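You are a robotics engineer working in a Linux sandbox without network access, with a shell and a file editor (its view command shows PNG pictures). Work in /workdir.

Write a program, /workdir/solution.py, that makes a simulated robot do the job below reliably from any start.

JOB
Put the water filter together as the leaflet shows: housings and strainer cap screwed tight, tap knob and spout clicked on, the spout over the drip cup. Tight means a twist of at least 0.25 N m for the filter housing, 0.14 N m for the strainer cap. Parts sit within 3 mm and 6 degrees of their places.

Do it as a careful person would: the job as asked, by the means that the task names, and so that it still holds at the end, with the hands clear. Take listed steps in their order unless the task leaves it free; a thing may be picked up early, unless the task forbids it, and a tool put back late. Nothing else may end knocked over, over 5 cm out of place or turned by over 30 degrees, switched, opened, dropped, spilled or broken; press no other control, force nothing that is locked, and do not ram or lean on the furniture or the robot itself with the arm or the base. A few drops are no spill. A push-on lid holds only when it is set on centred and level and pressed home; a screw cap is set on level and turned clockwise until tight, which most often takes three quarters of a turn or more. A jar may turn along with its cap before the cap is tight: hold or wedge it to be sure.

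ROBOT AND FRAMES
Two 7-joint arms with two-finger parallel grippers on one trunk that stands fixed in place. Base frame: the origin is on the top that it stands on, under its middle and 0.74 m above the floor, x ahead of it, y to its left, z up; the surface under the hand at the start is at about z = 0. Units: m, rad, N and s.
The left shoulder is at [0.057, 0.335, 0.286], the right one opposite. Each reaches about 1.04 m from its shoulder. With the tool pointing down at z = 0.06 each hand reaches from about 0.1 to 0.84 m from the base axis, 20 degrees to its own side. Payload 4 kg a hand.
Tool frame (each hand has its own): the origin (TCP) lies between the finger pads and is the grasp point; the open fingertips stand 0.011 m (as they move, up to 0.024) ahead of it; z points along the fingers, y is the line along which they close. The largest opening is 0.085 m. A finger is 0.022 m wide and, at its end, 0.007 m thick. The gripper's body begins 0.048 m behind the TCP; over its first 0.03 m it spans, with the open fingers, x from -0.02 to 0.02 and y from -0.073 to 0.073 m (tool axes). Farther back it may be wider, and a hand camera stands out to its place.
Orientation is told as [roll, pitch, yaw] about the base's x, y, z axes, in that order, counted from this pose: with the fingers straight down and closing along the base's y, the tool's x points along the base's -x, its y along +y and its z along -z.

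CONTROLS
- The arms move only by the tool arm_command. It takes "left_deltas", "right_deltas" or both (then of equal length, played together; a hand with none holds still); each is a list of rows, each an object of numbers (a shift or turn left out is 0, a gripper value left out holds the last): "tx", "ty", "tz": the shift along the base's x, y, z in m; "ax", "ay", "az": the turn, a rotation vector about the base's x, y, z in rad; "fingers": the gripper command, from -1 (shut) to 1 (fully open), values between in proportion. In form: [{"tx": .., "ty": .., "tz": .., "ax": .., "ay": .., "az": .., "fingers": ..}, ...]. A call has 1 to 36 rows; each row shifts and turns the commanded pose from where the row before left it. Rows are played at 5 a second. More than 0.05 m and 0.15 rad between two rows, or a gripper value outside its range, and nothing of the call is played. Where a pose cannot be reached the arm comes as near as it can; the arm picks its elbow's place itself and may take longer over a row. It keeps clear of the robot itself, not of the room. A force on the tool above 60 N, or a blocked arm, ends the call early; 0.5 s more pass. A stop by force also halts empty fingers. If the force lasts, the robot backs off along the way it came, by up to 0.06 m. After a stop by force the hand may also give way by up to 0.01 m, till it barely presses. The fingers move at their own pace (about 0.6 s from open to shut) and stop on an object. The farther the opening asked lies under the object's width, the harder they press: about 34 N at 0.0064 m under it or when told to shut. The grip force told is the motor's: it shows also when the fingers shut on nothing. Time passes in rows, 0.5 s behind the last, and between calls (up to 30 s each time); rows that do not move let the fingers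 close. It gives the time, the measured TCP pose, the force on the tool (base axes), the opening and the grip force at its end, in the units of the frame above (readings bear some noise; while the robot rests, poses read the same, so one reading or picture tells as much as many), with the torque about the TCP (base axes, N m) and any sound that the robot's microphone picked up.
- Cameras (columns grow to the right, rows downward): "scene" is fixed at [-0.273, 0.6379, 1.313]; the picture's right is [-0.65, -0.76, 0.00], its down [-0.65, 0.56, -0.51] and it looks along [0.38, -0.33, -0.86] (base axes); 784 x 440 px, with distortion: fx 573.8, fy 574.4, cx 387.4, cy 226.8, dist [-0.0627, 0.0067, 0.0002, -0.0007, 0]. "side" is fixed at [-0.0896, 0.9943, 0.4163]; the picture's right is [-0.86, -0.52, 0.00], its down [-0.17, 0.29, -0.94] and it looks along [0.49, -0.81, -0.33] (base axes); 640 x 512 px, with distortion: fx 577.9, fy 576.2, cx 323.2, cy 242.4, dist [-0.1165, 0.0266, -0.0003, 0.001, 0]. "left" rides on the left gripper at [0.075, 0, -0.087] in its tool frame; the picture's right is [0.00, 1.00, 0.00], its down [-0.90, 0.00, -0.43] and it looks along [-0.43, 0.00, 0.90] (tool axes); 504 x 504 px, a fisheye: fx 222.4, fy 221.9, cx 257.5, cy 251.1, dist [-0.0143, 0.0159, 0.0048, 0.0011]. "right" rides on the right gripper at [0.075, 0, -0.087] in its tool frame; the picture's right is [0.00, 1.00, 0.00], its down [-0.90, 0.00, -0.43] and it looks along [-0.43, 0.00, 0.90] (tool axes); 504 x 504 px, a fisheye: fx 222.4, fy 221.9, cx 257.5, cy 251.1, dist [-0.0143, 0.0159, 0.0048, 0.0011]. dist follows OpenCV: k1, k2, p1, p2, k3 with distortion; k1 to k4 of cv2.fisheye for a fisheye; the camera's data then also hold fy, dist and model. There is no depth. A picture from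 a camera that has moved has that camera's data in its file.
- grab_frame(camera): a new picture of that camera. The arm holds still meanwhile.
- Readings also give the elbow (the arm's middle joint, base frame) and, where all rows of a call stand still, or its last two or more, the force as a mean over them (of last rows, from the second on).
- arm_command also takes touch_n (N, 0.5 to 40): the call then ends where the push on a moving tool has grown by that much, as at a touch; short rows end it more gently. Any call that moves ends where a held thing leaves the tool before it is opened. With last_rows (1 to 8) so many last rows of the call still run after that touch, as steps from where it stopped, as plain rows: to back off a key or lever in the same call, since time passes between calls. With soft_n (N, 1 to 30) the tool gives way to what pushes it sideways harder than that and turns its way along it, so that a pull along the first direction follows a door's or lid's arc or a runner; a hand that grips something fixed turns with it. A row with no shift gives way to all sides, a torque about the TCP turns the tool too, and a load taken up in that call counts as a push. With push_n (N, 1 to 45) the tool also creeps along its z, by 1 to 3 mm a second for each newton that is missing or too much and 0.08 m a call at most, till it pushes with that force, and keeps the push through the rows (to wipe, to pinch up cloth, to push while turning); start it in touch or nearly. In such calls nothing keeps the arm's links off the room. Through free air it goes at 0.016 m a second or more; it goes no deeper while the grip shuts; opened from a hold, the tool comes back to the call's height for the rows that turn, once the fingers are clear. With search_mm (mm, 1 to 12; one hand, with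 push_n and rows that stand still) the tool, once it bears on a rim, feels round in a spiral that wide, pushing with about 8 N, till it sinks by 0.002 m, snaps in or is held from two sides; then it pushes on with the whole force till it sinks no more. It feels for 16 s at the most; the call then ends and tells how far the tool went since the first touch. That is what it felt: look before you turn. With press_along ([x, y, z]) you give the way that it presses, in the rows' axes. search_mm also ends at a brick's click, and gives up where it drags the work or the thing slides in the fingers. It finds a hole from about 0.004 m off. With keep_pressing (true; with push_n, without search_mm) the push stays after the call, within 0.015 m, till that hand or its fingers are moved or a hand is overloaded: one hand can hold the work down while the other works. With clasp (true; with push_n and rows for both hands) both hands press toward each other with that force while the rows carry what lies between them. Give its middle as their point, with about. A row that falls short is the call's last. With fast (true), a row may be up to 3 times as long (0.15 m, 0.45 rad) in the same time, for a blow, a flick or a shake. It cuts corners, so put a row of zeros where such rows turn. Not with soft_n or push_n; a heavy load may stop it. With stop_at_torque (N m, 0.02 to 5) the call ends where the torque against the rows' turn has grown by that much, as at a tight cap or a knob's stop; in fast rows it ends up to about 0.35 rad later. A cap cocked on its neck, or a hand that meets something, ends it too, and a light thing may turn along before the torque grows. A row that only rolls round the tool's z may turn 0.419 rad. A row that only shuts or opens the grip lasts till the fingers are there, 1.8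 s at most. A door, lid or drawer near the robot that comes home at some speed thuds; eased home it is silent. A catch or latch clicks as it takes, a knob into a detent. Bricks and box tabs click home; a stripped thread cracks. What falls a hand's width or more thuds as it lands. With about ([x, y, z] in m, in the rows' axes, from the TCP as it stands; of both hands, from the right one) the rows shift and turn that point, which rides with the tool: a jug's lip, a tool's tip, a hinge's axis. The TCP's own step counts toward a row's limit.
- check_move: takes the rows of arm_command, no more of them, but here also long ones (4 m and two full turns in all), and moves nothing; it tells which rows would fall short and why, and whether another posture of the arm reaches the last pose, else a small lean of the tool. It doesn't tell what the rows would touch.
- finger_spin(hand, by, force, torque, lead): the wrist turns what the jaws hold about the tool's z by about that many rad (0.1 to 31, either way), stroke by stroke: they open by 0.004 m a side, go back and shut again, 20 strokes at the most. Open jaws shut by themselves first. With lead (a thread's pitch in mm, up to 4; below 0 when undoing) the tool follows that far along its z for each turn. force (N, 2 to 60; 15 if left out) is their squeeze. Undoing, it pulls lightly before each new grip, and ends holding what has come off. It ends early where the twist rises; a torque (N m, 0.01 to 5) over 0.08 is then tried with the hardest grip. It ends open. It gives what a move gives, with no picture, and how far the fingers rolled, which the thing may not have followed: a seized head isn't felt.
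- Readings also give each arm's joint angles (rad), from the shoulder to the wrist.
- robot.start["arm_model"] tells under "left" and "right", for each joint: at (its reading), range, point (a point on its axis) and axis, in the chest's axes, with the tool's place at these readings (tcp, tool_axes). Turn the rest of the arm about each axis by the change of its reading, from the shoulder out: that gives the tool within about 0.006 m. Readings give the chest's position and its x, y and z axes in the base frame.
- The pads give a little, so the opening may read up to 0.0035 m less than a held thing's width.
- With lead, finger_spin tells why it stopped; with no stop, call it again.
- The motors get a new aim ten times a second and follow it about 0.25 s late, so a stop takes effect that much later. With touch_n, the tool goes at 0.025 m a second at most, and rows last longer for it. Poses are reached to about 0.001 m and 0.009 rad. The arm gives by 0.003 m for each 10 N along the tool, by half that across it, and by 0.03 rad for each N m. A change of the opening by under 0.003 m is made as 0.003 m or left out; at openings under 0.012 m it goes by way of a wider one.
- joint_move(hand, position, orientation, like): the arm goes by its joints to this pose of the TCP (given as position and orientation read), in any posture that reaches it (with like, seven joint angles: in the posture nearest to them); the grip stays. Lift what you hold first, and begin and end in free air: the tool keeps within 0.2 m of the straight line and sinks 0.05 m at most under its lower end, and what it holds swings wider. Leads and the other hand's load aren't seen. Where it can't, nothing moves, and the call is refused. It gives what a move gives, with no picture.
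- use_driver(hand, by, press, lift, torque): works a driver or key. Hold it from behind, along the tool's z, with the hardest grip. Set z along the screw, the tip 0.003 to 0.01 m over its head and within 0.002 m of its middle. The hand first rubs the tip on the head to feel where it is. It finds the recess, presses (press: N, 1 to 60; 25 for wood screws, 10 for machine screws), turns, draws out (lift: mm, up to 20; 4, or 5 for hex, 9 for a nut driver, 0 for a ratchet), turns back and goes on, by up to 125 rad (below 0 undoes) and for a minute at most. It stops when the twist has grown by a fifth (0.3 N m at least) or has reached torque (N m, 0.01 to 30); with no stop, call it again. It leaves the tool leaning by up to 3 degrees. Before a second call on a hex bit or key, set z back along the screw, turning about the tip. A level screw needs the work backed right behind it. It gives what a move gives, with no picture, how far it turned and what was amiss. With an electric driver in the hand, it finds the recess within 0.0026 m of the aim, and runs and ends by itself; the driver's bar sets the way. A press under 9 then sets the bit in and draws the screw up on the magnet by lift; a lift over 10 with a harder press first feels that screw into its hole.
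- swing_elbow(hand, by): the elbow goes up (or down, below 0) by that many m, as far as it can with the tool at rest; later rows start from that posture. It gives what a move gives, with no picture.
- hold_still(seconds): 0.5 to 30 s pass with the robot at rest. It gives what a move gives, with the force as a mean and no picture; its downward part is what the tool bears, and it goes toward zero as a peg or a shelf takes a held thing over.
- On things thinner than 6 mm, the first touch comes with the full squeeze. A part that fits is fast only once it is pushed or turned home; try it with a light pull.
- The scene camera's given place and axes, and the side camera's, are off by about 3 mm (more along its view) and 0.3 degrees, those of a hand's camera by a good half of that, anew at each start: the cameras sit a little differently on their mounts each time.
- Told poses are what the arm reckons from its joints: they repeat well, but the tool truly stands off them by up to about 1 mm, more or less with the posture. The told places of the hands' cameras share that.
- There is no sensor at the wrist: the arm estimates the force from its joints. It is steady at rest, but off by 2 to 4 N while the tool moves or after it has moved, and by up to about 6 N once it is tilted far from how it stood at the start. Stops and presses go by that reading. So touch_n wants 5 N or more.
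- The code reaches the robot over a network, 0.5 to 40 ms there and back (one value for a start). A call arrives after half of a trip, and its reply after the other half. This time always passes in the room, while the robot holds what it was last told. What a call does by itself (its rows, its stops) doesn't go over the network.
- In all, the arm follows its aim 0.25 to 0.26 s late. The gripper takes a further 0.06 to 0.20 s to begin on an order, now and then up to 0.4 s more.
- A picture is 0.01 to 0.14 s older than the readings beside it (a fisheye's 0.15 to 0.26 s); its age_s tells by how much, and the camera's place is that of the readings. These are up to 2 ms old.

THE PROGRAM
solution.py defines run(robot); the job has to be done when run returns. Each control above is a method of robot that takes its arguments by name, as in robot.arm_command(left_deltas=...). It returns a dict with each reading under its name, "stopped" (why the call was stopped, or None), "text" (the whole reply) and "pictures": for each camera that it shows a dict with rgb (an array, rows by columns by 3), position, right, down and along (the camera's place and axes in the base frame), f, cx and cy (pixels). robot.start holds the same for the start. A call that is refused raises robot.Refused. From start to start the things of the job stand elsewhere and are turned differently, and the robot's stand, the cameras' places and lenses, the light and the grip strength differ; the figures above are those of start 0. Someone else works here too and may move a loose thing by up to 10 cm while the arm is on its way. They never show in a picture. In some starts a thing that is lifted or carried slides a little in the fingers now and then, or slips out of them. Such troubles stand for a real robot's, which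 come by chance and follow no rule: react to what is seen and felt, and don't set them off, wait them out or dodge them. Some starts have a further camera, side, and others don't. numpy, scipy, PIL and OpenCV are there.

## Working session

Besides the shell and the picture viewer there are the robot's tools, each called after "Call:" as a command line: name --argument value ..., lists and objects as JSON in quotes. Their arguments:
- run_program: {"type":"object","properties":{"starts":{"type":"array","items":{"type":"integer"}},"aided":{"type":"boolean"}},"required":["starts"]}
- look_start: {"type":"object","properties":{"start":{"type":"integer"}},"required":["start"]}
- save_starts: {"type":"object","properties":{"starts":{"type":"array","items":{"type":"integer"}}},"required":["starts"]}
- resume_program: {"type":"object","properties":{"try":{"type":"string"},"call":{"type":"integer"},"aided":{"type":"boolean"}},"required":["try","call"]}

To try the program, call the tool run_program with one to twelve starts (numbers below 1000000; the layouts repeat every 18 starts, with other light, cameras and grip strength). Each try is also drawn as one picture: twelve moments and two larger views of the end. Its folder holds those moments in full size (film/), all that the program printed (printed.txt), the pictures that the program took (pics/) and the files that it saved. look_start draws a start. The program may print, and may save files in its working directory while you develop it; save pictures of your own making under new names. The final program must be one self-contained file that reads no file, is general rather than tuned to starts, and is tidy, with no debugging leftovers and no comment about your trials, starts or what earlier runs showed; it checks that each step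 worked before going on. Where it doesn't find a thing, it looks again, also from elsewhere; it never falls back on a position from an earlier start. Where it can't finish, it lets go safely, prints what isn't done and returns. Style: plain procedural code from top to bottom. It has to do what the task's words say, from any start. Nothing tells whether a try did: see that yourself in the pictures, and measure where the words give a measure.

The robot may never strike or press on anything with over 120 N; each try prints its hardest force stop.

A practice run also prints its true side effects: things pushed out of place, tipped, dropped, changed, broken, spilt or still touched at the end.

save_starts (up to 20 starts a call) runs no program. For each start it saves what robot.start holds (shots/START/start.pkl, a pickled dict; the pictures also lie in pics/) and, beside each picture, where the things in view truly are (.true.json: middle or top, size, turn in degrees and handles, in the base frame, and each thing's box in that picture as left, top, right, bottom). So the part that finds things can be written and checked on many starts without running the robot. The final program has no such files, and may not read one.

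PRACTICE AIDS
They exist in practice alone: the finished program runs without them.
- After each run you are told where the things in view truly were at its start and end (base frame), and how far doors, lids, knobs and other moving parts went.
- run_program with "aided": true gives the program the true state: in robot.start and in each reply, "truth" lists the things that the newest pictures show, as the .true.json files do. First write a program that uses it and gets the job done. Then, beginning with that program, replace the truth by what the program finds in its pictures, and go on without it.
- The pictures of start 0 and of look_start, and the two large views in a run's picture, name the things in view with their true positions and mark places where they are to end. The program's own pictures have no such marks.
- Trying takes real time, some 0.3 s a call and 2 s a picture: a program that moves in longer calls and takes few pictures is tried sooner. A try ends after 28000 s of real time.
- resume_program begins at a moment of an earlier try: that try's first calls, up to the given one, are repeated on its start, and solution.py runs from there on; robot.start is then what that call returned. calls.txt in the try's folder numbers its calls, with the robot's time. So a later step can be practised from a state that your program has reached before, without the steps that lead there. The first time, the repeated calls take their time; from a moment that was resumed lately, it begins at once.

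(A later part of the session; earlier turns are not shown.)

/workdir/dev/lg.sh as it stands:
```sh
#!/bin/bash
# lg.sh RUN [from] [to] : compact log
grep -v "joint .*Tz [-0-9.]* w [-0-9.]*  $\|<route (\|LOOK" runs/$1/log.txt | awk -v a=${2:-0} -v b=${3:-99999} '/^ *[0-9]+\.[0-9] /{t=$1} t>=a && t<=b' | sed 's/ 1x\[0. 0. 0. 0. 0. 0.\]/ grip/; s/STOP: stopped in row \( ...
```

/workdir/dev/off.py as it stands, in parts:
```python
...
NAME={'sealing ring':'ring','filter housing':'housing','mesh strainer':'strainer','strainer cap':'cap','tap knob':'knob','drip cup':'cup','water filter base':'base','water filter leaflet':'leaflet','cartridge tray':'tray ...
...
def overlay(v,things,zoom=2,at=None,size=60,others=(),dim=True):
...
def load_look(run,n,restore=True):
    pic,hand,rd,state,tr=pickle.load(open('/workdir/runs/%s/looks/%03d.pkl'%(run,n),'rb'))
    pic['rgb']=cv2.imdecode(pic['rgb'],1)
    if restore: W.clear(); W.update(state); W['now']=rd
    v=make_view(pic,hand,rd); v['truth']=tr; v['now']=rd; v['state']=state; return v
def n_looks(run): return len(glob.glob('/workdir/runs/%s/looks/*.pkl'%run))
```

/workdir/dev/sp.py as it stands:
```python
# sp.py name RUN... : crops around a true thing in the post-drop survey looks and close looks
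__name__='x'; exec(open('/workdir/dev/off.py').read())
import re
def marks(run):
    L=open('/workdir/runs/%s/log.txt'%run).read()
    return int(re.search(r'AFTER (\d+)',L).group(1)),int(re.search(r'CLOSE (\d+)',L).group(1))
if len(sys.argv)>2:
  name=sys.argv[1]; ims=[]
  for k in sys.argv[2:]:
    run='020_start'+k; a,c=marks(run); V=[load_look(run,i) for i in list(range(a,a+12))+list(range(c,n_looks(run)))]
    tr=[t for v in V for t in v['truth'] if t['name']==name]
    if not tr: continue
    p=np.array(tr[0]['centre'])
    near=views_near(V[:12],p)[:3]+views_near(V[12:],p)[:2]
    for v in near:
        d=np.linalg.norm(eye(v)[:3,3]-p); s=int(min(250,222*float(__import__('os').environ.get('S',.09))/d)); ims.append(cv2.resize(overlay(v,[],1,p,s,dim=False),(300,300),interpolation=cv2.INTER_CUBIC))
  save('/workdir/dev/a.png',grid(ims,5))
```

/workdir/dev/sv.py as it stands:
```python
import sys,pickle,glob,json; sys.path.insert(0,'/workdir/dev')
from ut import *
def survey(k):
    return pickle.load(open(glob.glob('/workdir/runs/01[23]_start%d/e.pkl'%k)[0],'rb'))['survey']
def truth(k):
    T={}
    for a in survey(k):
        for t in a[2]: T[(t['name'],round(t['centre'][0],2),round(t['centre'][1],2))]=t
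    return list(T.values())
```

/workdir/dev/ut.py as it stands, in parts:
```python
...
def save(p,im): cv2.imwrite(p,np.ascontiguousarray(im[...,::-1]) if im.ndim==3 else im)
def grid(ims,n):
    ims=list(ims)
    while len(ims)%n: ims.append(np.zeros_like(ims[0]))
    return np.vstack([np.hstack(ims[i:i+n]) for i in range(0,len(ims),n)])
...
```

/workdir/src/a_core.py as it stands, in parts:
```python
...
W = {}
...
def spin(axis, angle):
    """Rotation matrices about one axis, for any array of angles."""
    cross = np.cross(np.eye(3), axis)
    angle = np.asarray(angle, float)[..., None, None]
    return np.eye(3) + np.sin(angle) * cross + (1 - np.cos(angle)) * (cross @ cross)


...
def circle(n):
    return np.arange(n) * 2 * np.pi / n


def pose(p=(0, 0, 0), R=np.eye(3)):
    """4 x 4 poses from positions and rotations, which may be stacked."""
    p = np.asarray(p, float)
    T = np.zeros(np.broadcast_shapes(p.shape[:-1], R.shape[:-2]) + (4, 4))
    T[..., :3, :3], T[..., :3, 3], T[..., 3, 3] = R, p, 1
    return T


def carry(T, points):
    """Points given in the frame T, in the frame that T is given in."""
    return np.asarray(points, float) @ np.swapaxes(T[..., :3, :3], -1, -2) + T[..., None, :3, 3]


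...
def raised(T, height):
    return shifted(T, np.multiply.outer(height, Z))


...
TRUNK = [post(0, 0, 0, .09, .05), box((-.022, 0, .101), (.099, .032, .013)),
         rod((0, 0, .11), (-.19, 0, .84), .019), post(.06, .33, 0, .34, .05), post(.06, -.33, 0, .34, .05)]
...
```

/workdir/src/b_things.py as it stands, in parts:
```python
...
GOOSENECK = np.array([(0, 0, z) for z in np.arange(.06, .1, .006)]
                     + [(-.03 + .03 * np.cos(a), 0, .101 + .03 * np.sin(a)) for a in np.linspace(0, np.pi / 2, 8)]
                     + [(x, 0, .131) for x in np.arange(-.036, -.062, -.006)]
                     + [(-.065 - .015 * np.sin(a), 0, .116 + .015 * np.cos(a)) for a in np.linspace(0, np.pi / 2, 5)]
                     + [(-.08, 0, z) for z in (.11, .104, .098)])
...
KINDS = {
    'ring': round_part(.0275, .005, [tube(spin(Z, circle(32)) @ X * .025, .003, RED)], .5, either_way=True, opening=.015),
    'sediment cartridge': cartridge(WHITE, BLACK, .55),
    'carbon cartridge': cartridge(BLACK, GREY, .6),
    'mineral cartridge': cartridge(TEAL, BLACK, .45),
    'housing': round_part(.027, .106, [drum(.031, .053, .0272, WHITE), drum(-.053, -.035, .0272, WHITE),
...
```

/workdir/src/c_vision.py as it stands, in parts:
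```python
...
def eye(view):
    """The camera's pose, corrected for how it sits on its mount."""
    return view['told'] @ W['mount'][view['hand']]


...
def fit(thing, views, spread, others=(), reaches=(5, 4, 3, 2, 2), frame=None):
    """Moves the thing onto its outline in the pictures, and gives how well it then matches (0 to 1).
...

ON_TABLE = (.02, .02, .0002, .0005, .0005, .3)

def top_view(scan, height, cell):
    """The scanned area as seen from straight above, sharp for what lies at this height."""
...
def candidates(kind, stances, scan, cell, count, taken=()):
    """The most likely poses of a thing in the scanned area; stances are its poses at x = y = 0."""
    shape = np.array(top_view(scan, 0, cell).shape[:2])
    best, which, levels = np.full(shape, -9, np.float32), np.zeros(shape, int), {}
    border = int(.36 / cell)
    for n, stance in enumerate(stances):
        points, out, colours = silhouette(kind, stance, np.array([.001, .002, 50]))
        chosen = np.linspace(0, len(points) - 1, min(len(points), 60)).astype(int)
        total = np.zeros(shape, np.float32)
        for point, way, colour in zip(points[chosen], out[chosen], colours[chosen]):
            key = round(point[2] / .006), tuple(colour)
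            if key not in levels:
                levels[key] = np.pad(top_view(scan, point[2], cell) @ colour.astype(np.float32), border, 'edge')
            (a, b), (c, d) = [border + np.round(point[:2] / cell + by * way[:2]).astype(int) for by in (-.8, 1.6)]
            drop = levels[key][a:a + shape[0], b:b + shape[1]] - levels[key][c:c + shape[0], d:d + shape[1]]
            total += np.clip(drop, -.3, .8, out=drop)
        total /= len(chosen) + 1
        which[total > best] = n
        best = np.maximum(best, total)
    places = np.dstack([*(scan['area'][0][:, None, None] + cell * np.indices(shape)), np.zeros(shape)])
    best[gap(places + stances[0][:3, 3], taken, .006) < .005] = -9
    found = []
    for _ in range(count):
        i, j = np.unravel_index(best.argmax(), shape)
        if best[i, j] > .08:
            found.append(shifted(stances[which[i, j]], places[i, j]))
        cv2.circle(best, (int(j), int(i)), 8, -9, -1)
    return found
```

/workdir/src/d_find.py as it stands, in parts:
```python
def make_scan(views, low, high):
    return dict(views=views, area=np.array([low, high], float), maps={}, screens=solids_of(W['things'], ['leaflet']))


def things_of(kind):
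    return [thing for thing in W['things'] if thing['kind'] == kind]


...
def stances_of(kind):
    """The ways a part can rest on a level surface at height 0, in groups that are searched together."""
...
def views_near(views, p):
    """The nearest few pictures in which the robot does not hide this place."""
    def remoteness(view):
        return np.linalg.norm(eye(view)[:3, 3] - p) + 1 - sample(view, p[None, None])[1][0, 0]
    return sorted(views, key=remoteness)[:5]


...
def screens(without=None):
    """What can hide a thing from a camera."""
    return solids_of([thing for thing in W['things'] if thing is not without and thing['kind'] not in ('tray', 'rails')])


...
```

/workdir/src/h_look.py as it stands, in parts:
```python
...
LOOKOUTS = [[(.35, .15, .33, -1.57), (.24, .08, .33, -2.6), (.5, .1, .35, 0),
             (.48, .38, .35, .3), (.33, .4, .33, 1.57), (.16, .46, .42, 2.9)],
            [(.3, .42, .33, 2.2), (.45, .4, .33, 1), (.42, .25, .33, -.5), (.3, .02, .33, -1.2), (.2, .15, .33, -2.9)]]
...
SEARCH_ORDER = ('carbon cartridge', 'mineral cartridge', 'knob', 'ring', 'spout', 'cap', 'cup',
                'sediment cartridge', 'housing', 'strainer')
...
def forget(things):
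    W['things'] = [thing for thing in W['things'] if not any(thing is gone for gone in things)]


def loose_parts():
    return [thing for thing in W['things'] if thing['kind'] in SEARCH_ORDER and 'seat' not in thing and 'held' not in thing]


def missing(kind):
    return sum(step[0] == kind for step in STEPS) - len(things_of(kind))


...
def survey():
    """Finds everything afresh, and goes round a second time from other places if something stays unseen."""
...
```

```bash
cd /workdir; cat dev/crop.py | head -30; python - <<'EOF'
__name__='x'; exec(open('/workdir/dev/off.py').read())
run='019_start8'; V=[load_look(run,i) for i in range(12)]
p=np.array([.409,-.41,.04]); ims=[]
for v in views_near(V,p)[:4]:
    d=np.linalg.norm(eye(v)[:3,3]-p); s=int(222*.15/d); ims.append(cv2.resize(overlay(v,[],1,p,s,dim=False),(400,400),interpolation=cv2.INTER_CUBIC))
save('/workdir/dev/a.png',grid(ims,4))
EOF
```

```text
import sys; sys.path.insert(0,'/workdir/dev')
from sv import *
def crops(k,name,n=4,size=.075,px=150):
    out=[]
    for t in truth(k):
        if name not in t['name']: continue
        V=[]
        for c,_,_ in survey(k):
            uv=project(c,t['centre']); d=np.array(t['centre'])-c['position']; D=np.linalg.norm(d)
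            if np.hypot(*(uv-252))<230 and (uv[1]<255 or (uv[1]<290 and abs(uv[0]-257)>40)): V.append((D,c,d/D))
        V.sort(key=lambda v:v[0])
        for i in range(n):
            if i>=len(V): out.append(np.zeros((px,px,3),np.uint8)); continue
            D,c,d=V[i]; ex=np.cross(d,[0,0,1]); ex/=np.linalg.norm(ex); ey=np.cross(d,ex)
            im=plane(c,t['centre'],ex,ey,px,px,2*size/px).copy()
            if i==0: cv2.putText(im,str(k),(2,12),0,.45,(255,0,0))
            out.append(im)
    return out
if __name__=='__main__':
    ims=[]
    for a in sys.argv[1:]:
        k,name=a.split(':'); ims+=crops(int(k),name,size=.075 if name in('housing','spout','sedi','carbon','mineral') else .04)
    save('/workdir/dev/a.png',grid(ims,12))
```

View /workdir/dev/a.png

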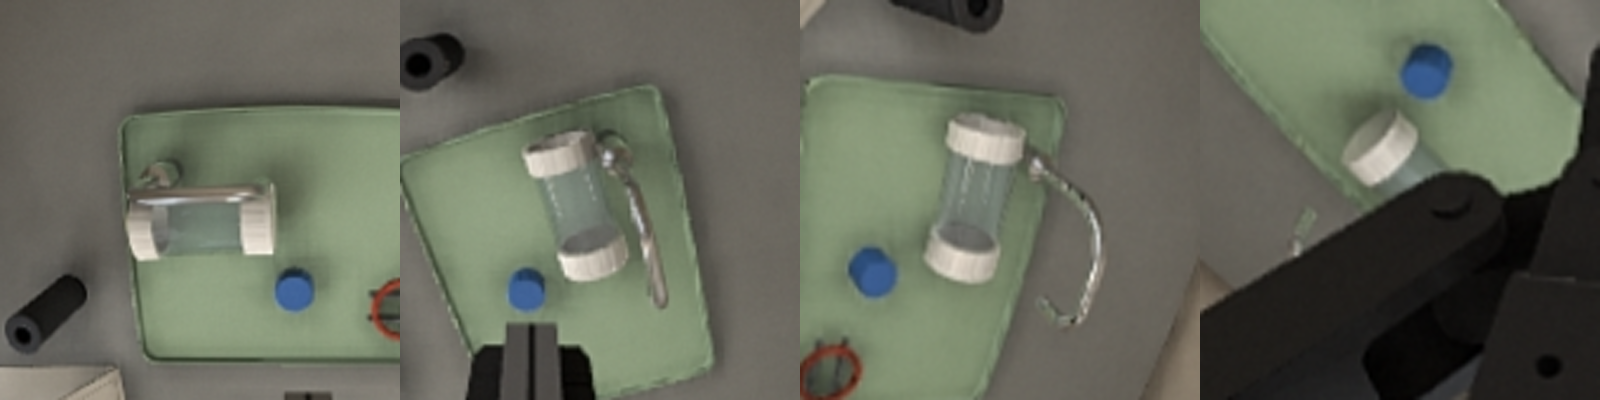

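```bash
cd /workdir; S=.035 python dev/sp.py "drip cup" 1 4 14 9 7 && cp dev/a.png dev/b.png; S=.03 python dev/sp.py "strainer cap" 0 5 7 1 && cp dev/a.png dev/c.png;  S=.03 python dev/sp.py "tap knob" 1 13 14 0; python - <<'EOF'
import cv2,numpy as np
a,b,c=[cv2.resize(cv2.imread('/workdir/dev/%s.png'%n),None,fx=.5,fy=.5,interpolation=cv2.INTER_AREA) for n in 'abc']
h=max(b.shape[0],a.shape[0]+c.shape[0]); o=np.zeros((h,1500,3),np.uint8); o[:b.shape[0],:750]=b; o[:c.shape[0],750:]=c; o[c.shape[0]:c.shape[0]+a.shape[0],750:]=a
cv2.imwrite('/workdir/dev/a.png',o)
EOF
```

```text
(no output)
```

View /workdir/dev/a.png

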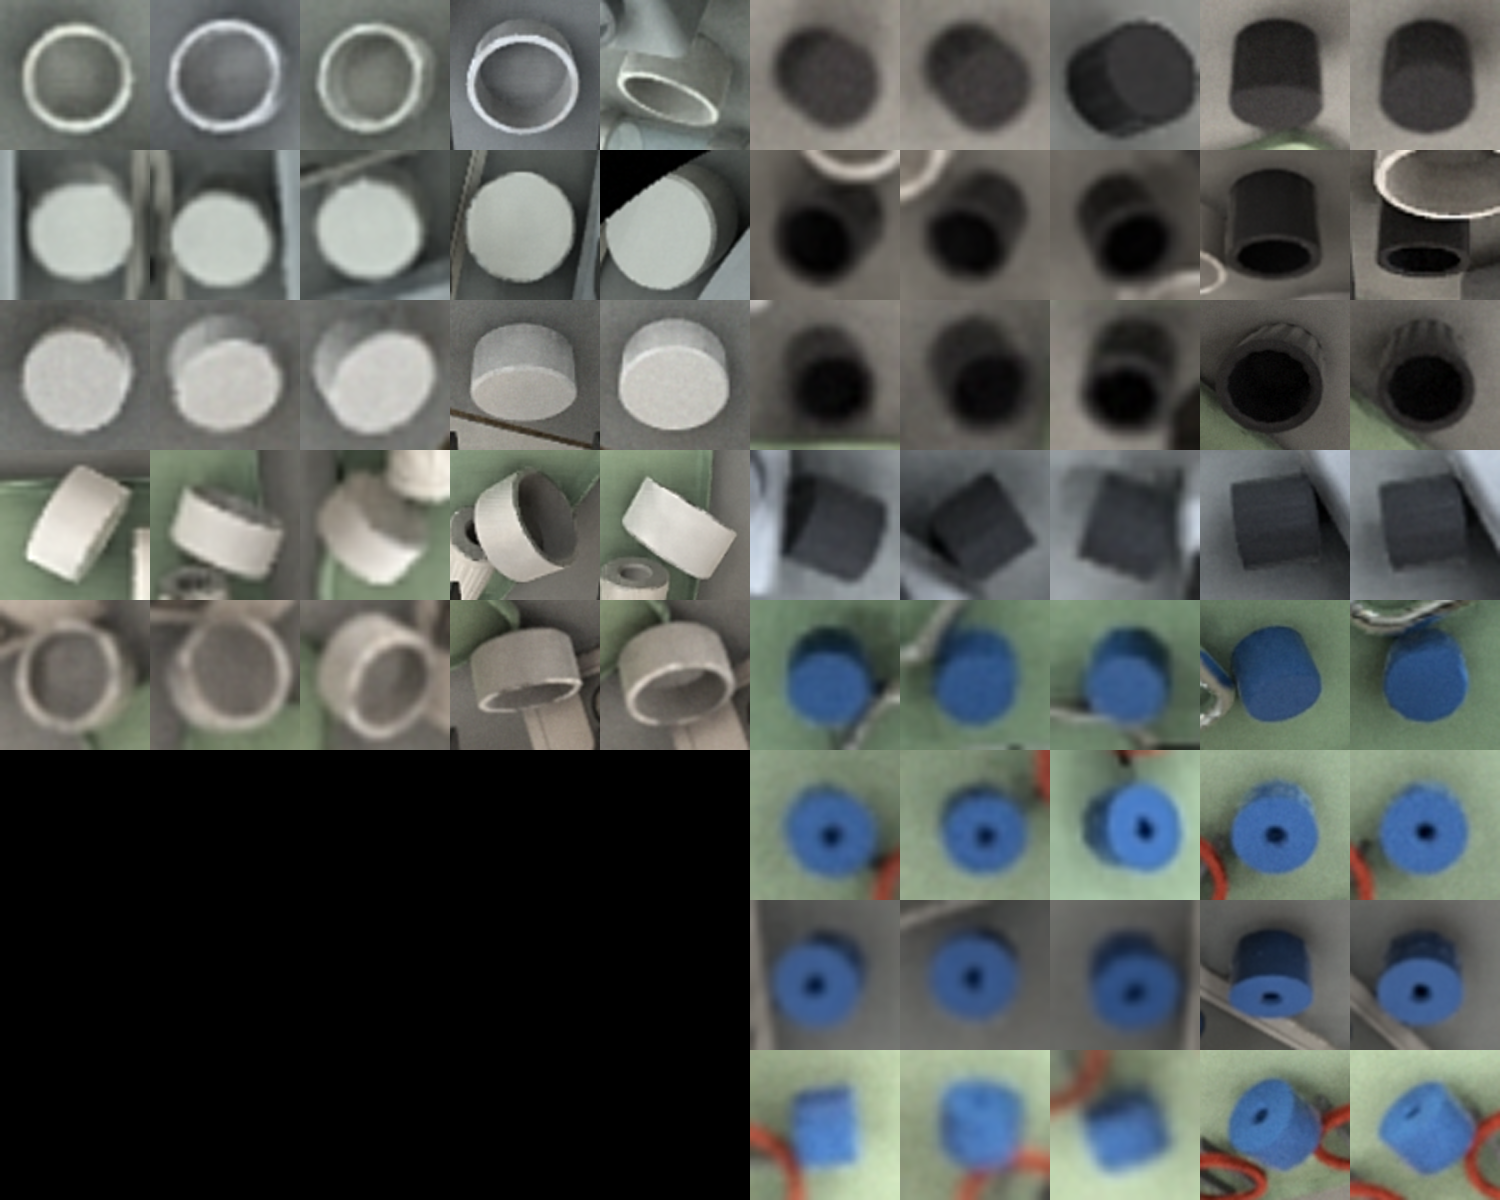

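```bash
cd /workdir; grep -n ">screw\|<screw" runs/019_start12/log.txt; W=200 dev/lg.sh 019_start12 875 982 | cut -c1-200 | head -60
```

```text
811: 868.2 >screw hous
858: 978.1 <screw False  
859: 978.1 >screw hous
905:1060.7 <screw False  
906:1060.7 >screw hous
928:1082.4 <screw True  
975:1137.4 >screw hous
1031:1278.5 <screw False  
1032:1278.5 >screw hous
1054:1298.5 <screw True  
1141:1393.8 >screw hous
1196:1516.2 <screw True  
1371:1707.5 >screw cap
1458:1886.5 <screw False  
1459:1886.5 >screw cap
 875.7 #523 l 1x[ 2. 1.2 0. -0.2 -0.1 0. ] -> [378.9 -19.4 199. ] F [-0.5 1.7 -0.3] Tz -0.02 w 65.2 
 878.0 #524 l 9x[ -0.5 0.4 -40.4 0.1 0.4 -0.1] {'touch_n': 7} -> [377.4 -18.2 158.6] F [-1.1 0.3 -0.2] Tz -0.06 w 65.2 
 878.7 #525 l 1x[ 1. -0.8 0. 0.3 -0.1 0. ] -> [379.4 -19.7 159.3] F [-0.7 1. 0.3] Tz -0.11 w 65.2 
 879.6 #526 l grip -> [378.6 -18.9 159.2] F [-2. 2.2 1.7] Tz -0.10 w 52.9 
 884.5 #527 l 20x[ 0. 0. -1.3 0. 0. -160. ] {'stop_at_torque': 0.45} -> [375. -21.8 157.9] F [-8. -1.7 1.7] Tz 0.00 w 52.9 
 886.0 #528 l grip -> [375. -21.8 157.9] F [-1.4 0. -0.6] Tz -0.01 w 65.2 
 890.5 #529 l 20x[ 3.4 2.8 -0.6 -0.2 0.6 160.5] -> [382.9 -17.9 157.9] F [-1.4 0.7 0. ] Tz 0.01 w 65.2 
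 891.8 #530 l grip -> [382.3 -16.8 157. ] F [-2.6 2.1 1.2] Tz -0.03 w 53.6 
 896.3 #531 l 20x[ 0. 0. -1.3 0. 0. -160. ] {'stop_at_torque': 0.45} -> [376.5 -22.2 155.5] F [-10.3 -7.1 0.6] Tz 0.09 w 53.6 
 897.6 #532 l grip -> [376.5 -22.1 155.5] F [-0.5 -0.8 0.9] Tz 0.04 w 64.8 
 902.1 #533 l 20x[ 1.9 3.1 0.5 0.7 0.2 160.4] -> [384.9 -13.3 155.6] F [-0.4 0.3 0.5] Tz -0.14 w 64.8 
 903.1 #534 l grip -> [385.5 -14.4 156. ] F [ 0.8 -1.2 2.1] Tz -0.12 w 54.0 
 908.4 #535 l 20x[ 0. 0. -1.3 0. 0. -160. ] {'stop_at_torque': 0.45} -> [376.9 -20.2 154.7] F [-9.5 -9. 4.1] Tz -0.04 w 53.6 
 909.7 #536 l grip -> [376.7 -20.3 154.6] F [-0.2 -0.2 0. ] Tz -0.08 w 65.2 
 914.2 #537 l 20x[ 1.7 1.3 0. -0.1 0. 159.8] -> [386.4 -11.8 153.4] F [-0.6 -0.4 0.5] Tz -0.05 w 65.2 
 915.1 #538 l grip -> [387.5 -11.9 153.7] F [ 1.2 -2.5 0.5] Tz -0.08 w 54.0 
 921.2 #539 l 20x[ 0. 0. -1.3 0. 0. -160. ] {'stop_at_torque': 0.45} -> [381. -15.3 152.2] F [-8.8 -4.3 2.9] Tz 0.06 w 54.0 
 922.9 #540 l grip -> [380.9 -15.4 152.1] F [0. 0.2 0.3] Tz 0.00 w 65.2 
 927.4 #541 l 20x[ -2.5 -3.6 1.2 -0. -0.3 159.7] -> [384.7 -15.8 153. ] F [ 0.1 -0.1 0. ] Tz -0.02 w 65.2 
 928.5 #542 l grip -> [382.2 -11.6 153.9] F [-5.7 8.6 3.7] Tz -0.06 w 53.6 
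 933.0 #543 l 20x[ 0. 0. -1.3 0. 0. -160. ] {'stop_at_torque': 0.45} -> [387.5 -7.6 152. ] F [ 0.7 13.7 5.7] Tz -0.06 w 53.6 
 934.4 #544 l grip -> [387.5 -7.4 152. ] F [0.8 0.5 0.4] Tz -0.07 w 64.8 
 939.0 #545 l 20x[ -9.1 -11.6 -0.1 -1. -0.8 159.4] -> [374.6 -24.9 151.7] F [-2.5 7.1 2.8] Tz 0.00 w 65.9 
 940.1 #546 l grip -> [369.2 -22.2 153.2] F [-12.6 13.4 9. ] Tz 0.29 w 52.9 
 944.6 #547 l 20x[ 0. 0. -1.3 0. 0. -160. ] {'stop_at_torque': 0.45} -> [375. -27.1 148.7] F [-0.8 1.1 0.5] Tz 0.00 w 50.0 
 945.5 #548 l grip -> [375. -27.1 148.7] F [-0.7 1.1 0.4] Tz 0.00 w 64.8 
 950.0 #549 l 20x[ 3.4 8.1 1.9 0.3 0.5 160.6] -> [379.1 -19.3 151.4] F [-0.9 0.9 -0.8] Tz -0.05 w 64.8 
 950.9 #550 l grip -> [379.1 -19.3 151.3] F [-1.2 0.8 -0.9] Tz -0.07 w 50.0 
 956.2 #551 l 20x[ 0. 0. -1.3 0. 0. -160. ] {'stop_at_torque': 0.45} -> [378.7 -19.6 149.3] F [ 0.2 1.8 -0.3] Tz -0.02 w 50.0 
 957.1 #552 l grip -> [378.7 -19.6 149.2] F [ 0. 1.8 -0.2] Tz -0.02 w 64.8 
 961.6 #553 l 20x[ -0.3 0.6 0.4 0.2 -0.1 159.9] -> [379.2 -19.5 149.2] F [0.7 1.7 0. ] Tz -0.12 w 64.8 
 962.5 #554 l grip -> [379.3 -19.2 149.2] F [0.6 1.6 0. ] Tz -0.12 w 50.0 
 967.8 #555 l 20x[ 0. 0. -1.3 0. 0. -160. ] {'stop_at_torque': 0.45} -> [379.2 -19.5 147.4] F [-1.4 -0.1 0.9] Tz -0.12 w 50.0 
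 968.9 #556 l grip -> [379.3 -19.5 147.3] F [-1.3 -0.1 0.8] Tz -0.11 w 64.8 
 973.4 #557 l 20x[ -0.9 0.5 2.3 0. -0.2 160.1] -> [378.7 -20. 149.3] F [-0.7 0.2 0.7] Tz -0.04 w 64.8 
 974.3 #558 l grip -> [379. -19.7 149.2] F [-0.7 0.4 0.6] Tz -0.09 w 43.9 
 975.4 #559 l grip -> [379. -19.7 149.2] F [-0.7 0.4 0.6] Tz -0.09 w 64.8 
 976.7 #560 l 4x[-0.1 0. 20. 0. 0. 0. ] {'touch_n': 12} -> [378.7 -19.6 169.4] F [0.2 1.2 0.1] Tz -0.08 w 64.8 
 977.4 #561 l 1x[ 0.1 -0. 29.8 0. 0. 0. ] -> [378.9 -19.4 199.4] F [0.2 0.5 0.9] Tz -0.07 w 64.8 
 978.1 #562 l 1x[-0.1 -0.2 -0.2 0.1 0.1 0. ] -> [378.7 -19.3 198.9] F [0.2 0.5 0.8] Tz -0.07 w 64.8 
 978.1 <screw False 
 978.1 >screw hous
 979.7 #564 l grip -> [378.3 -18.7 190.8] F [-0.3 1. 0.8] Tz -0.02 w 64.8 
 980.7 <follow_base False base@[ 345. -139. 30.] err [-31.9 -28.3 0.9] tilt 0.1/0 yaw -89.7/-102.0 m0.08 
 980.7 >find_base_again left
```

```bash
cd /workdir; for f in runs/019*/log.txt runs/018*/log.txt; do awk '/>press_ring/{p=1} p&&/touch_n/{print} /<press_ring/{p=0; print FILENAME, $0}' $f | sed 's/STOP: stopped in row \([0-9]*\) ([a-z]* hand): /STOP\1 /; s/the force on the tool changed.*/touch/; s/  */ /g' | cut -c1-170; done; grep -h "<sits" runs/019*/log.txt | cut -c1-120 | sed 's/  */ /g' | sort -k4,4 | awk '{print}' | head -70
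```

```text
 180.1 #88 arm_c r 11x[ 0.2 -0.5 -30.1 0.3 0.1 -0.2] {'touch_n': 10} -> [344.9 187.5 62.2] F [2. 1.3 0.1] Tz 0.11 w 49.1 
 186.2 #91 arm_c r 10x[ -0.2 0.3 -29.4 -0.1 -0. 0.2] {'touch_n': 10} -> [344.8 186.8 62.8] F [ 2.7 0.5 -1.3] Tz 0.06 w 49.1 
runs/019_start0/log.txt 189.1 <press_ring False 
 200.0 #102 arm_c r 10x[ -0.7 -0.2 -29.9 -0.2 0. -0.2] {'touch_n': 10} -> [344.3 187.3 62.3] F [ 2.4 -0.2 2. ] Tz -0.03 w 49.1 
 206.3 #105 arm_c r 10x[ -0.1 0.8 -29.2 0.1 -0. 0.3] {'touch_n': 10} -> [344.5 187.8 62. ] F [ 1. 0.4 -1.7] Tz 0.07 w 49.1 
runs/019_start0/log.txt 209.1 <press_ring False 
 431.9 #230 arm_c r 10x[ 0.3 0.9 -29. 0. 0.1 0. ] {'touch_n': 10} -> [ 375.6 -100.2 64.5] F [ 0.8 -1.4 -1.2] Tz 0.14 w 48.2 
 438.1 #233 arm_c r 10x[ -0. -0.4 -29.2 -0.6 -0. 0.1] {'touch_n': 10} -> [ 375.4 -100.5 63.7] F [ 0.8 -0.2 -0.4] Tz 0.19 w 48.2 
runs/019_start12/log.txt 441.1 <press_ring True 
 489.4 #273 arm_c r 10x[ 0.1 0.3 -29.4 -0.1 0. -0.1] {'touch_n': 10} -> [ 374.7 -179.7 64.7] F [-0.9 0. 2.1] Tz 0.08 w 49.3 
 495.7 #276 arm_c r 11x[ 0.1 0.3 -30.7 -0.2 0.3 -0.2] {'touch_n': 10} -> [ 375.2 -180.3 63.4] F [ 1.3 -1.1 0.5] Tz 0.00 w 49.0 
runs/019_start12/log.txt 498.8 <press_ring False 
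 509.8 #287 arm_c r 11x[ 0.5 0.1 -30.1 -0. -0.2 0.3] {'touch_n': 10} -> [ 374.8 -180.6 64.2] F [ 0.2 -0.4 0.2] Tz 0.18 w 49.0 
 516.1 #290 arm_c r 11x[ -0.7 -0.4 -30.5 -0. 0.5 -0.2] {'touch_n': 10} -> [ 374.9 -180.5 63.2] F [ 1.2 -1.2 0.6] Tz 0.15 w 49.0 
runs/019_start12/log.txt 519.1 <press_ring True 
 172.7 #86 arm_c r 10x[ -0.2 1.4 -29.8 0.1 0. -0.2] {'touch_n': 10} -> [265.1 -34. 62. ] F [3.9 1. 0.5] Tz 0.09 w 49.2 
 179.2 #89 arm_c r 11x[ -0.7 -0.2 -30.4 -0.3 0.1 0.2] {'touch_n': 10} -> [265.4 -34. 61.7] F [ 2.1 -2.7 1.1] Tz 0.10 w 49.2 
runs/019_start15/log.txt 182.2 <press_ring True 
 336.1 #182 arm_c r 10x[ 0.1 -0.3 -30. -0.3 -0.2 0.2] {'touch_n': 10} -> [ 354.3 -168.8 62.1] F [ 2. -1.1 2.5] Tz 0.15 w 49.2 
 342.2 #185 arm_c r 10x[ -0.5 -0.1 -29.6 0.1 -0.3 0.1] {'touch_n': 10} -> [ 354.2 -168.7 61.6] F [ 0.2 -0.5 4.4] Tz 0.20 w 49.2 
runs/019_start15/log.txt 345.1 <press_ring True 
 215.2 #115 arm_c r 10x[ 0.4 0.2 -29.3 -0. -0. 0.1] {'touch_n': 10} -> [376.2 -98.9 71.3] F [-0.4 -1.1 -0.2] Tz 0.33 w 47.6 STOP10 touch
 216.3 #116 arm_c r 3x[ 0.3 -0.3 -8.2 0.1 0.2 0.1] {'touch_n': 10} -> [376.2 -98.8 63.5] F [ 0.1 -0.8 0.1] Tz 0.36 w 47.6 
 222.7 #119 arm_c r 11x[ -0.7 -0.3 -30.4 0. -0.2 -0.1] {'touch_n': 10} -> [376.3 -98.5 62.5] F [-0.3 -0.8 0.9] Tz 0.32 w 47.6 
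runs/019_start5/log.txt 225.7 <press_ring True 
1310.3 <sits True cap@[194. -80. 58.] err [1. 0.5 0.4] tilt 0.1/0 m0.67 
1171.8 <sits True cap@[197. -83. 64.] err [ 1.2 -0.7 0. ] tilt 0.0/0 m0.59 
1052.8 <sits True cap@[288. -16. 65.] err [0.5 0.5 0.5] tilt 0.1/0 m0.66 
1169.6 <sits True cap@[289. -15. 58.] err [0.7 0.6 0.4] tilt 0.1/0 m0.71 
1335.0 <sits True cap@[308. -24. 64.] err [-0.2 0.9 0.4] tilt 0.1/0 m0.66 
1459.2 <sits True cap@[308. -24. 58.] err [ 0.2 0.6 -0.1] tilt 0.0/0 m0.74 
1707.5 <sits True cap@[351. 28. 64.] err [ 1.5 -0.4 0.3] tilt 0.0/0 m0.62 
 374.3 <sits True carb@[ 376. -100. 84.] err [ 0.7 -0.9 0.1] tilt 0.0/0 m0.67 
 448.0 <sits True carb@[ 309. -101. 83.] err [ 0.3 -1.3 -1. ] tilt 0.1/0 m0.70 
 629.1 <sits True carb@[ 375. -100. 85.] err [ 0.1 -1.1 1.1] tilt 0.1/0 m0.69 
 568.7 <sits True carb@[376. -99. 84.] err [-0.4 -0.3 0.1] tilt 0.0/180 m0.59 
 375.4 <sits True carb@[385. 27. 83.] err [-2.3 -0.1 -1. ] tilt 0.0/0 m0.62 
1261.3 <sits True cup@[ 301. -264. 48.] err [-0.6 -0.4 0.1] tilt 0.0/0 m0.84 
1412.5 <sits True cup@[ 340. -282. 48.] err [-1.3 2. 0.1] tilt 0.0/0 m0.75 
1756.6 <sits True cup@[ 326. -274. 48.] err [-0.4 1.2 0.3] tilt 0.0/0 m0.87 
 629.0 <sits True hous@[ 375. -101. 103.] err [-0.7 -0.6 0.4] tilt 0.1/0 m0.58 
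 656.5 <sits True hous@[ 309. -101. 103.] err [ 0.1 -2. -0.2] tilt 0.1/0 m0.65 
 728.0 <sits True hous@[ 376. -100. 95.] err [0. 0.2 0.9] tilt 0.1/0 m0.73 
 778.2 <sits True hous@[ 312. -105. 94.] err [ 2. -1.5 -0.4] tilt 0.0/0 m0.58 
 822.2 <sits True hous@[ 377. -103. 103.] err [ 0.3 -3.1 -0.1] tilt 0.0/0 m0.67 
 836.5 <sits True hous@[ 375. -180. 103.] err [-0.6 0.2 0.3] tilt 0.0/0 m0.60 
 918.7 <sits True hous@[ 354. -169. 103.] err [-0.1 0.9 0.3] tilt 0.0/0 m0.63 
 935.9 <sits True hous@[ 376. -180. 94.] err [-0.3 -0.4 0.3] tilt 0.0/0 m0.70 
1013.1 <sits True hous@[ 354. -170. 94.] err [0.4 0.3 0.2] tilt 0.0/0 m0.71 
1033.6 <sits True hous@[ 381. -173. 104.] err [2.5 0.8 0.8] tilt 0.1/0 m0.64 
1247.9 <sits True hous@[ 396. -180. 95.] err [0. 2.1 1.2] tilt 0.1/0 m0.54 
1393.8 <sits True hous@[ 406. -148. 103.] err [1.5 0.5 0.1] tilt 0.0/0 m0.60 
1516.2 <sits True hous@[ 402. -145. 94.] err [ 2.1 0. -0. ] tilt 0.0/0 m0.64 
 520.3 <sits True hous@[264. -33. 103.] err [0.5 0.3 0.1] tilt 0.0/0 m0.65 
 615.7 <sits True hous@[265. -32. 94.] err [-0.1 0.7 0.4] tilt 0.1/0 m0.69 
 462.0 <sits True hous@[375. -19. 104.] err [-1.4 0.7 0.7] tilt 0.2/0 m0.66 
 667.9 <sits True hous@[375. -19. 103.] err [-1.1 1.3 0.3] tilt 0.0/0 m0.66 
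 580.8 <sits True hous@[376. -19. 95.] err [0.3 0.6 1.1] tilt 0.2/0 m0.64 
 765.2 <sits True hous@[376. -19. 95.] err [-0.1 0.8 0.6] tilt 0.1/0 m0.62 
 868.2 <sits True hous@[377. -20. 103.] err [ 0.9 -0.2 0.5] tilt 0.1/0 m0.54 
 932.9 <sits True hous@[380. -93. 95.] err [1.9 2.1 0.8] tilt 0.0/0 m0.67 
 786.9 <sits True hous@[386. 29. 94.] err [-1.1 -0.5 -0.5] tilt 0.0/0 m0.59 
 496.3 <sits True hous@[389. 107. 103.] err [1.1 0.4 0.1] tilt 0.0/0 m0.62 
 672.1 <sits True hous@[389. 28. 103.] err [-0.3 -0.9 -0.2] tilt 0.0/0 m0.66 
 614.9 <sits True hous@[393. 109. 95.] err [1. 0.9 0.7] tilt 0.1/0 m0.67 
1298.5 <sits True hous@[422. -69. 94.] err [2.4 1. 0.4] tilt 0.1/0 m0.66 
1137.4 <sits True hous@[426. -68. 103.] err [1.8 1. 0.2] tilt 0.1/0 m0.76 
1082.4 <sits True hous@[443. 10. 94.] err [1.9 0.9 0.1] tilt 0.0/0 m0.66 
 416.8 <sits True mine@[ 376. -180. 84.] err [-0.2 -0. 0.2] tilt 0.2/0 m0.61 
 485.2 <sits True mine@[ 353. -166. 84.] err [ 0.3 1.1 -0.5] tilt 0.0/0 m0.62 
 608.0 <sits True mine@[ 375. -180. 84.] err [-0.7 0.7 -0.4] tilt 0.0/0 m0.55 
 661.0 <sits True mine@[ 375. -180. 85.] err [-0.8 0.2 1.1] tilt 0.0/0 m0.60 
 414.5 <sits True mine@[387. -53. 84.] err [1.7 0.7 0.1] tilt 0.1/0 m0.59 
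 267.9 <sits True ring@[ 376. -180. 40.] err [0.3 1.5 0.6] tilt 0.2/0 m0.56 
 282.0 <sits True ring@[ 376. -180. 39.] err [-1.5 -1. -0.2] tilt 0.0/0 m0.58 
 326.1 <sits False ring@[ 354. -169. 37.] err [ 0.6 -2.1 -10.8] tilt 0.2/15 m0.47 
 345.1 <sits True ring@[ 352. -168. 38.] err [-0.7 -1.7 -1.4] tilt 0.1/0 m0.56 
 421.9 <sits False ring@[ 375. -100. 41.] err [-0.8 -0.2 -6.4] tilt 0.2/17 m0.63 
 441.1 <sits True ring@[ 375. -100. 40.] err [-0.7 1.5 1.4] tilt 0.2/0 m0.54 
 479.9 <sits False ring@[ 375. -180. 41.] err [-1.9 -0.2 -8.4] tilt 0.2/19 m0.60 
 498.8 <sits False ring@[ 375. -179. 40.] err [ 0.2 -0.2 1.3] tilt 0.1/0 m0.57 
 519.1 <sits True ring@[ 375. -179. 40.] err [ 0.4 -0.3 1.4] tilt 0.1/0 m0.54 
 182.2 <sits True ring@[265. -34. 39.] err [ 1.3 1.1 -0.4] tilt 0.2/0 m0.58 
 162.3 <sits False ring@[266. -34. 39.] err [ 1.6 1. -0.5] tilt 0.2/0 m0.58 
 275.2 <sits True ring@[309. -99. 39.] err [1.8 0.5 0. ] tilt 0.0/0 m0.66 
 171.3 <sits False ring@[345. 187. 38.] err [ 0.4 2.3 -0.7] tilt 0.0/0 m0.55 
 189.1 <sits False ring@[345. 187. 38.] err [ 0.4 2.3 -0.9] tilt 0.1/0 m0.64 
 209.1 <sits False ring@[345. 187. 38.] err [0.2 2.1 0.1] tilt 0.1/0 m0.64 
 408.5 <sits True ring@[345. 187. 38.] err [ 0. 2.5 -0.9] tilt 0.0/0 m0.61 
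 448.9 <sits True ring@[360. 108. 38.] err [-1.1 3.2 -0.8] tilt 0.1/0 m0.59 
 161.9 <sits True ring@[376. -19. 40.] err [1.5 0.7 0.7] tilt 0.2/0 m0.62 
 166.1 <sits True ring@[377. -19. 39.] err [ 1.5 1.9 -0.1] tilt 0.2/0 m0.61 
 205.9 <sits True ring@[377. -99. 39.] err [ 0.8 0.8 -0.2] tilt 0.1/0 m0.62 
 206.4 <sits False ring@[377. -99. 39.] err [ 0.5 1.1 -8.5] tilt 0.1/17 m0.84 
 225.7 <sits True ring@[377. -99. 40.] err [0.5 1.6 0.6] tilt 0.1/0 m0.62 
```

```bash
cd /workdir; cat > dev/t20.py <<'EOF'
# offline: post-drop surveys of run 020 (first 12 views), then the close looks
__name__='x'; exec(open('/workdir/dev/off.py').read())
import re
np.set_printoptions(precision=0,suppress=True,linewidth=200)
def centre(t): return carry(t['pose'],[(0,0,.029)])[0] if t['kind']=='base' else carry(t['pose'],[(-.037,0,.068)])[0] if t['kind']=='spout' else t['pose'][:3,3]
def marks(run):
    L=open('/workdir/runs/%s/log.txt'%run).read()
    return int(re.search(r'AFTER (\d+)',L).group(1)),int(re.search(r'CLOSE (\d+)',L).group(1))
def load(k):
    run='020_start%d'%k; a,c=marks(run); C=[load_look(run,i) for i in range(c,n_looks(run))]
    V=[load_look(run,i) for i in range(a+11,a-1,-1)][::-1]
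    tr={}
    for v in V+C[:1]:
        for t in v['truth']: tr[(t['name'],*np.round(t['centre'],2))]=t
    return V,C,list(tr.values())
def judge(t,tr):
    same=[u for u in tr if NAME.get(u['name'],u['name'])==t['kind']]
    if not same: return ' %s:ghost(m%.2f)'%(t['kind'][:4],t['match'])
    u=min(same,key=lambda u:np.linalg.norm(centre(t)-u['centre'])); e=(centre(t)-u['centre'])*1000; tl=np.degrees(np.arccos(np.clip(t['pose'][2,2],-1,1)))
    d=abs(tl-u['tilt'])
    if 'either_way' in KINDS[t['kind']]: d=min(d,abs(180-tl-u['tilt']))
    if np.linalg.norm(e)>(6 if t['kind']=='spout' else 4) or d>7: return ' %s:%s/%.0f:%d/m%.2f'%(t['kind'][:4],e,tl,u['tilt'],t['match'])
    return ''
KS=[0,1,3,4,5,6,7,9,10,11,13,14]
if sys.argv[0].endswith('t20.py'):
  LOOKOUTS[1:]=[]
  for k in [int(a) for a in sys.argv[1:]] or KS:
    V,C,tr=load(k); it=iter(V); W['hand']=V[0]['hand']; W['gone']=[]
    width=lambda h:0; travel=lambda h,T:True; look=lambda h:next(it)
    t0=time.time(); survey(); s='#%d %.0fs'%(k,time.time()-t0)
    for t in loose_parts(): s+=judge(t,tr)
    print(s,'| spout m%.2f'%sum(t['match'] for t in things_of('spout')),'missing',[kd[:4] for kd in SEARCH_ORDER if missing(kd)],flush=True)
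EOF
(python dev/t20.py 0 1 3 4 5 6 > /tmp/a.txt 2>&1 & python dev/t20.py 7 9 10 11 13 14 > /tmp/b.txt 2>&1; wait; cat /tmp/a.txt /tmp/b.txt)
```

```text
#0 17s cup:[-0.  0. -7.]/0:0/m0.73 sedi:[ 0. -1. -6.]/0:3/m0.60 stra:[ 6. -0.  7.]/0:90/m0.60 spou:[ 43. 378.  61.]/2:94/m0.32 | spout m0.32 missing []
#1 13s cap:[ 1.  0. -3.]/0:89/m0.55 | spout m0.56 missing ['ring']
#3 21s stra:[1116. -114.  743.]/90:90/m0.39 | spout m0.00 missing ['spou', 'cap', 'cup']
#4 19s stra:[-8. -0.  1.]/90:90/m0.53 spou:[-39. 376.  43.]/2:86/m0.37 cup:[ 2.  1. -0.]/0:180/m0.43 | spout m0.37 missing []
#5 17s ring:[-0.  0.  0.]/0:16/m0.79 cap:[-0.  1. -0.]/0:180/m0.74 stra:[-2. -3. -4.]/90:100/m0.55 spou:[-80. 252.   6.]/2:98/m0.29 | spout m0.29 missing []
#6 19s stra:[ 3. -6.  7.]/0:90/m0.57 ring:[-1.  4. -5.]/0:23/m0.52 spou:[-25. 785.  60.]/2:90/m0.35 | spout m0.35 missing []
#7 12s cap:[ 0. -0. -0.]/0:180/m0.66 stra:[-2. -7.  8.]/0:90/m0.62 spou:[-187.  179.   60.]/2:89/m0.32 cup:[ 3.  0. -7.]/0:20/m0.49 | spout m0.32 missing []
#9 18s stra:[-0. 10. -0.]/90:90/m0.51 spou:[  -4. -340.   38.]/2:63/m0.31 | spout m0.31 missing ['cup']
#10 23s cup:[ 1. -2. -5.]/0:12/m0.53 carb:[-2.  1. -6.]/89:100/m0.59 stra:[-68. 325. -40.]/90:180/m0.35 | spout m0.56 missing ['ring']
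#11 23s mine:[  4.  -3. -19.]/90:61/m0.35 spou:[-169. -265.   38.]/2:114/m0.30 | spout m0.30 missing ['hous']
#13 17s carb:[-0. -1. -5.]/91:79/m0.62 knob:[-0.  1.  0.]/0:180/m0.76 ring:[ 2. -5. -2.]/0:23/m0.42 | spout m0.53 missing ['cup']
#14 15s stra:[6. 3. 8.]/0:90/m0.61 knob:[ 2. -0.  0.]/0:180/m0.67 ring:[2. 0. 1.]/0:13/m0.63 spou:[ 14. 151.  56.]/2:99/m0.33 cup:[ 0. -1. -0.]/0:180/m0.41 | spout m0.33 missing ['mine']
```

```bash
cd /workdir; cp -r src /tmp/src_019; python - <<'EOF'
import re
p='src/c_vision.py'; s=open(p).read()
s=s.replace("""            key = round(point[2] / .006), tuple(colour)
            if key not in levels:
                levels[key] = np.pad(top_view(scan, point[2], cell) @ colour.astype(np.float32), border, 'edge')
            (a, b), (c, d) = [border + np.round(point[:2] / cell + by * way[:2]).astype(int) for by in (-.8, 1.6)]
            drop = levels[key][a:a + shape[0], b:b + shape[1]] - levels[key][c:c + shape[0], d:d + shape[1]]
            total += np.clip(drop, -.3, .8, out=drop)
""","""            key = round(point[2] / .006), tuple(colour)
            if key not in levels:
                flat = top_view(scan, point[2], cell)
                layers = [flat @ colour.astype(np.float32)] + [2 * flat[..., 2]] * ('shiny' in KINDS[kind])
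                levels[key] = np.pad(layers, ((0,), (border,), (border,)), 'edge')
            (a, b), (c, d) = [border + np.round(point[:2] / cell + by * way[:2]).astype(int) for by in (-.8, 1.6)]
            drop, *glint = levels[key][:, a:a + shape[0], b:b + shape[1]] - levels[key][:, c:c + shape[0], d:d + shape[1]]
            total += np.clip(drop, np.minimum(np.abs(glint[0]), CAP) if glint else -.3, .8, out=drop)
""")
s=s.replace("ON_TABLE = (","CAP = .5\nON_TABLE = (")
open(p,'w').write(s)
EOF
cat > dev/t21.py <<'EOF'
# spout: best match near the truth (brute force), and rank of the right candidate
__name__='x'; exec(open('/workdir/dev/t20.py').read())
import os
FREE=(.02,.02,.01,.3,.3,.3)
def brute(k,V,c):
    f='/tmp/spout%d.pkl'%k
    if os.path.exists(f): return pickle.load(open(f,'rb'))
    vs=views_near(V,c); oth=screens(); R=[]
    for yaw in circle(24):
      for roll in (1.57,-1.57)+((1.1,2.05,-1.1,-2.05) if c[2]>.02 else ()):
        Rm=spin(Z,yaw)@spin(X,roll); t=dict(kind='spout',pose=pose(c-Rm@(-.037,0,.068),Rm))
        t['match']=fit(t,vs,FREE,oth,(6,4,3),pose(c)); R.append(t)
    R=sorted(R,key=lambda t:-t['match'])[:4]
    for t in R: t['match']=fit(t,vs,FREE,oth,(4,3,3,2,2),pose(c))
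    t=max(R,key=lambda t:t['match']); pickle.dump(t,open(f,'wb')); return t
if sys.argv[0].endswith('t21.py'):
  ims=[]
  for k in [int(a) for a in sys.argv[1:]] or KS:
    V,C,tr=load(k); forget(things_of('spout')); c=np.array([u for u in tr if u['name']=='spout'][0]['centre'])
    t=brute(k,V,c); s='#%d true m%.2f err %s normal %s'%(k,t['match'],(centre(t)-c)*1000,t['pose'][2,:3]*100)
    scan=make_scan(V,W['table'][0]+.025,W['table'][1]-.025)
    for CAP in (.3,.5,.8):
      for fl in (.002,.02):
        cs=candidates('spout',raised(stances_of('spout')[1],fl),scan,.0025,40,screens()+TRUNK)
        d=[np.linalg.norm((carry(T,GOOSENECK)-carry(t['pose'],GOOSENECK))[:,:2],axis=1).max() for T in cs]
        r=[i for i,x in enumerate(d) if x<.02]; s+=' | %s'%(r[0] if r else '-')
    print(s,flush=True)
EOF
(python dev/t21.py 0 1 3 4 5 6 > /tmp/a.txt 2>&1 & python dev/t21.py 7 9 10 11 13 14 > /tmp/b.txt 2>&1; wait; cat /tmp/a.txt /tmp/b.txt)
```

```text
#0 true m0.50 err [ 3. -2.  1.] normal [ -0.  99. -11.] | - | - | - | - | 15 | -
#1 true m0.61 err [-3.  2.  0.] normal [11. 99. -1.] | 20 | - | 15 | 35 | 11 | 38
#3 true m0.56 err [-9. -1. -7.] normal [-55.  40. -73.] | - | - | - | - | - | -
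#4 true m0.48 err [ 16.  20. -13.] normal [ -9.  89. -45.] | - | - | - | - | - | -
#5 true m0.49 err [ 2. -0.  1.] normal [-16.  98. -13.] | - | - | - | - | - | -
#6 true m0.52 err [-3.  3. -0.] normal [19. 98.  5.] | - | - | - | - | - | -
#7 true m0.43 err [-0.  1. -1.] normal [13. 99.  1.] | - | - | 31 | - | 31 | -
#9 true m0.50 err [-1. -0. -4.] normal [ 15. -87.  47.] | - | - | - | - | - | 3
#10 true m0.56 err [-2.  0.  0.] normal [ -5. -99. -16.] | 11 | - | 7 | 27 | 5 | 21
#11 true m0.49 err [-1. -2.  1.] normal [ 19.  91. -36.] | - | - | - | - | - | -
#13 true m0.53 err [ 2. -1.  4.] normal [  1. -99. -11.] | 0 | 3 | 0 | 2 | 0 | 5
#14 true m0.48 err [ 3. -1. -0.] normal [-15.  95. -27.] | - | - | - | - | 1 | 25
```

```bash
cd /workdir; cat > /tmp/v.py <<'EOF'
__name__='x'; exec(open('/workdir/dev/t21.py').read())
ims=[]
for k in (6,7):
    V,C,tr=load(k); forget(things_of('spout')); t=brute(k,V,None)
    scan=make_scan(V,W['table'][0]+.025,W['table'][1]-.025)
    f=top_view(scan,.012,.0025); im=np.clip(128+110*f,0,255).astype(np.uint8); im=cv2.resize(im,None,fx=2.5,fy=2.5)
    CAP=.8
    for T in candidates('spout',raised(stances_of('spout')[1],.002),scan,.0025,12,screens()+TRUNK):
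        P=(carry(T,GOOSENECK)[:,:2]-scan['area'][0])/.001
        cv2.polylines(im,[P[:,::-1].astype(np.int32)],False,(255,0,0))
    ims.append(im[:780,:1400])
w=min(i.shape[1] for i in ims); save('/workdir/dev/a.png',np.vstack([i[:,:w] for i in ims]))
EOF
python /tmp/v.py
```

```text
(no output)
```

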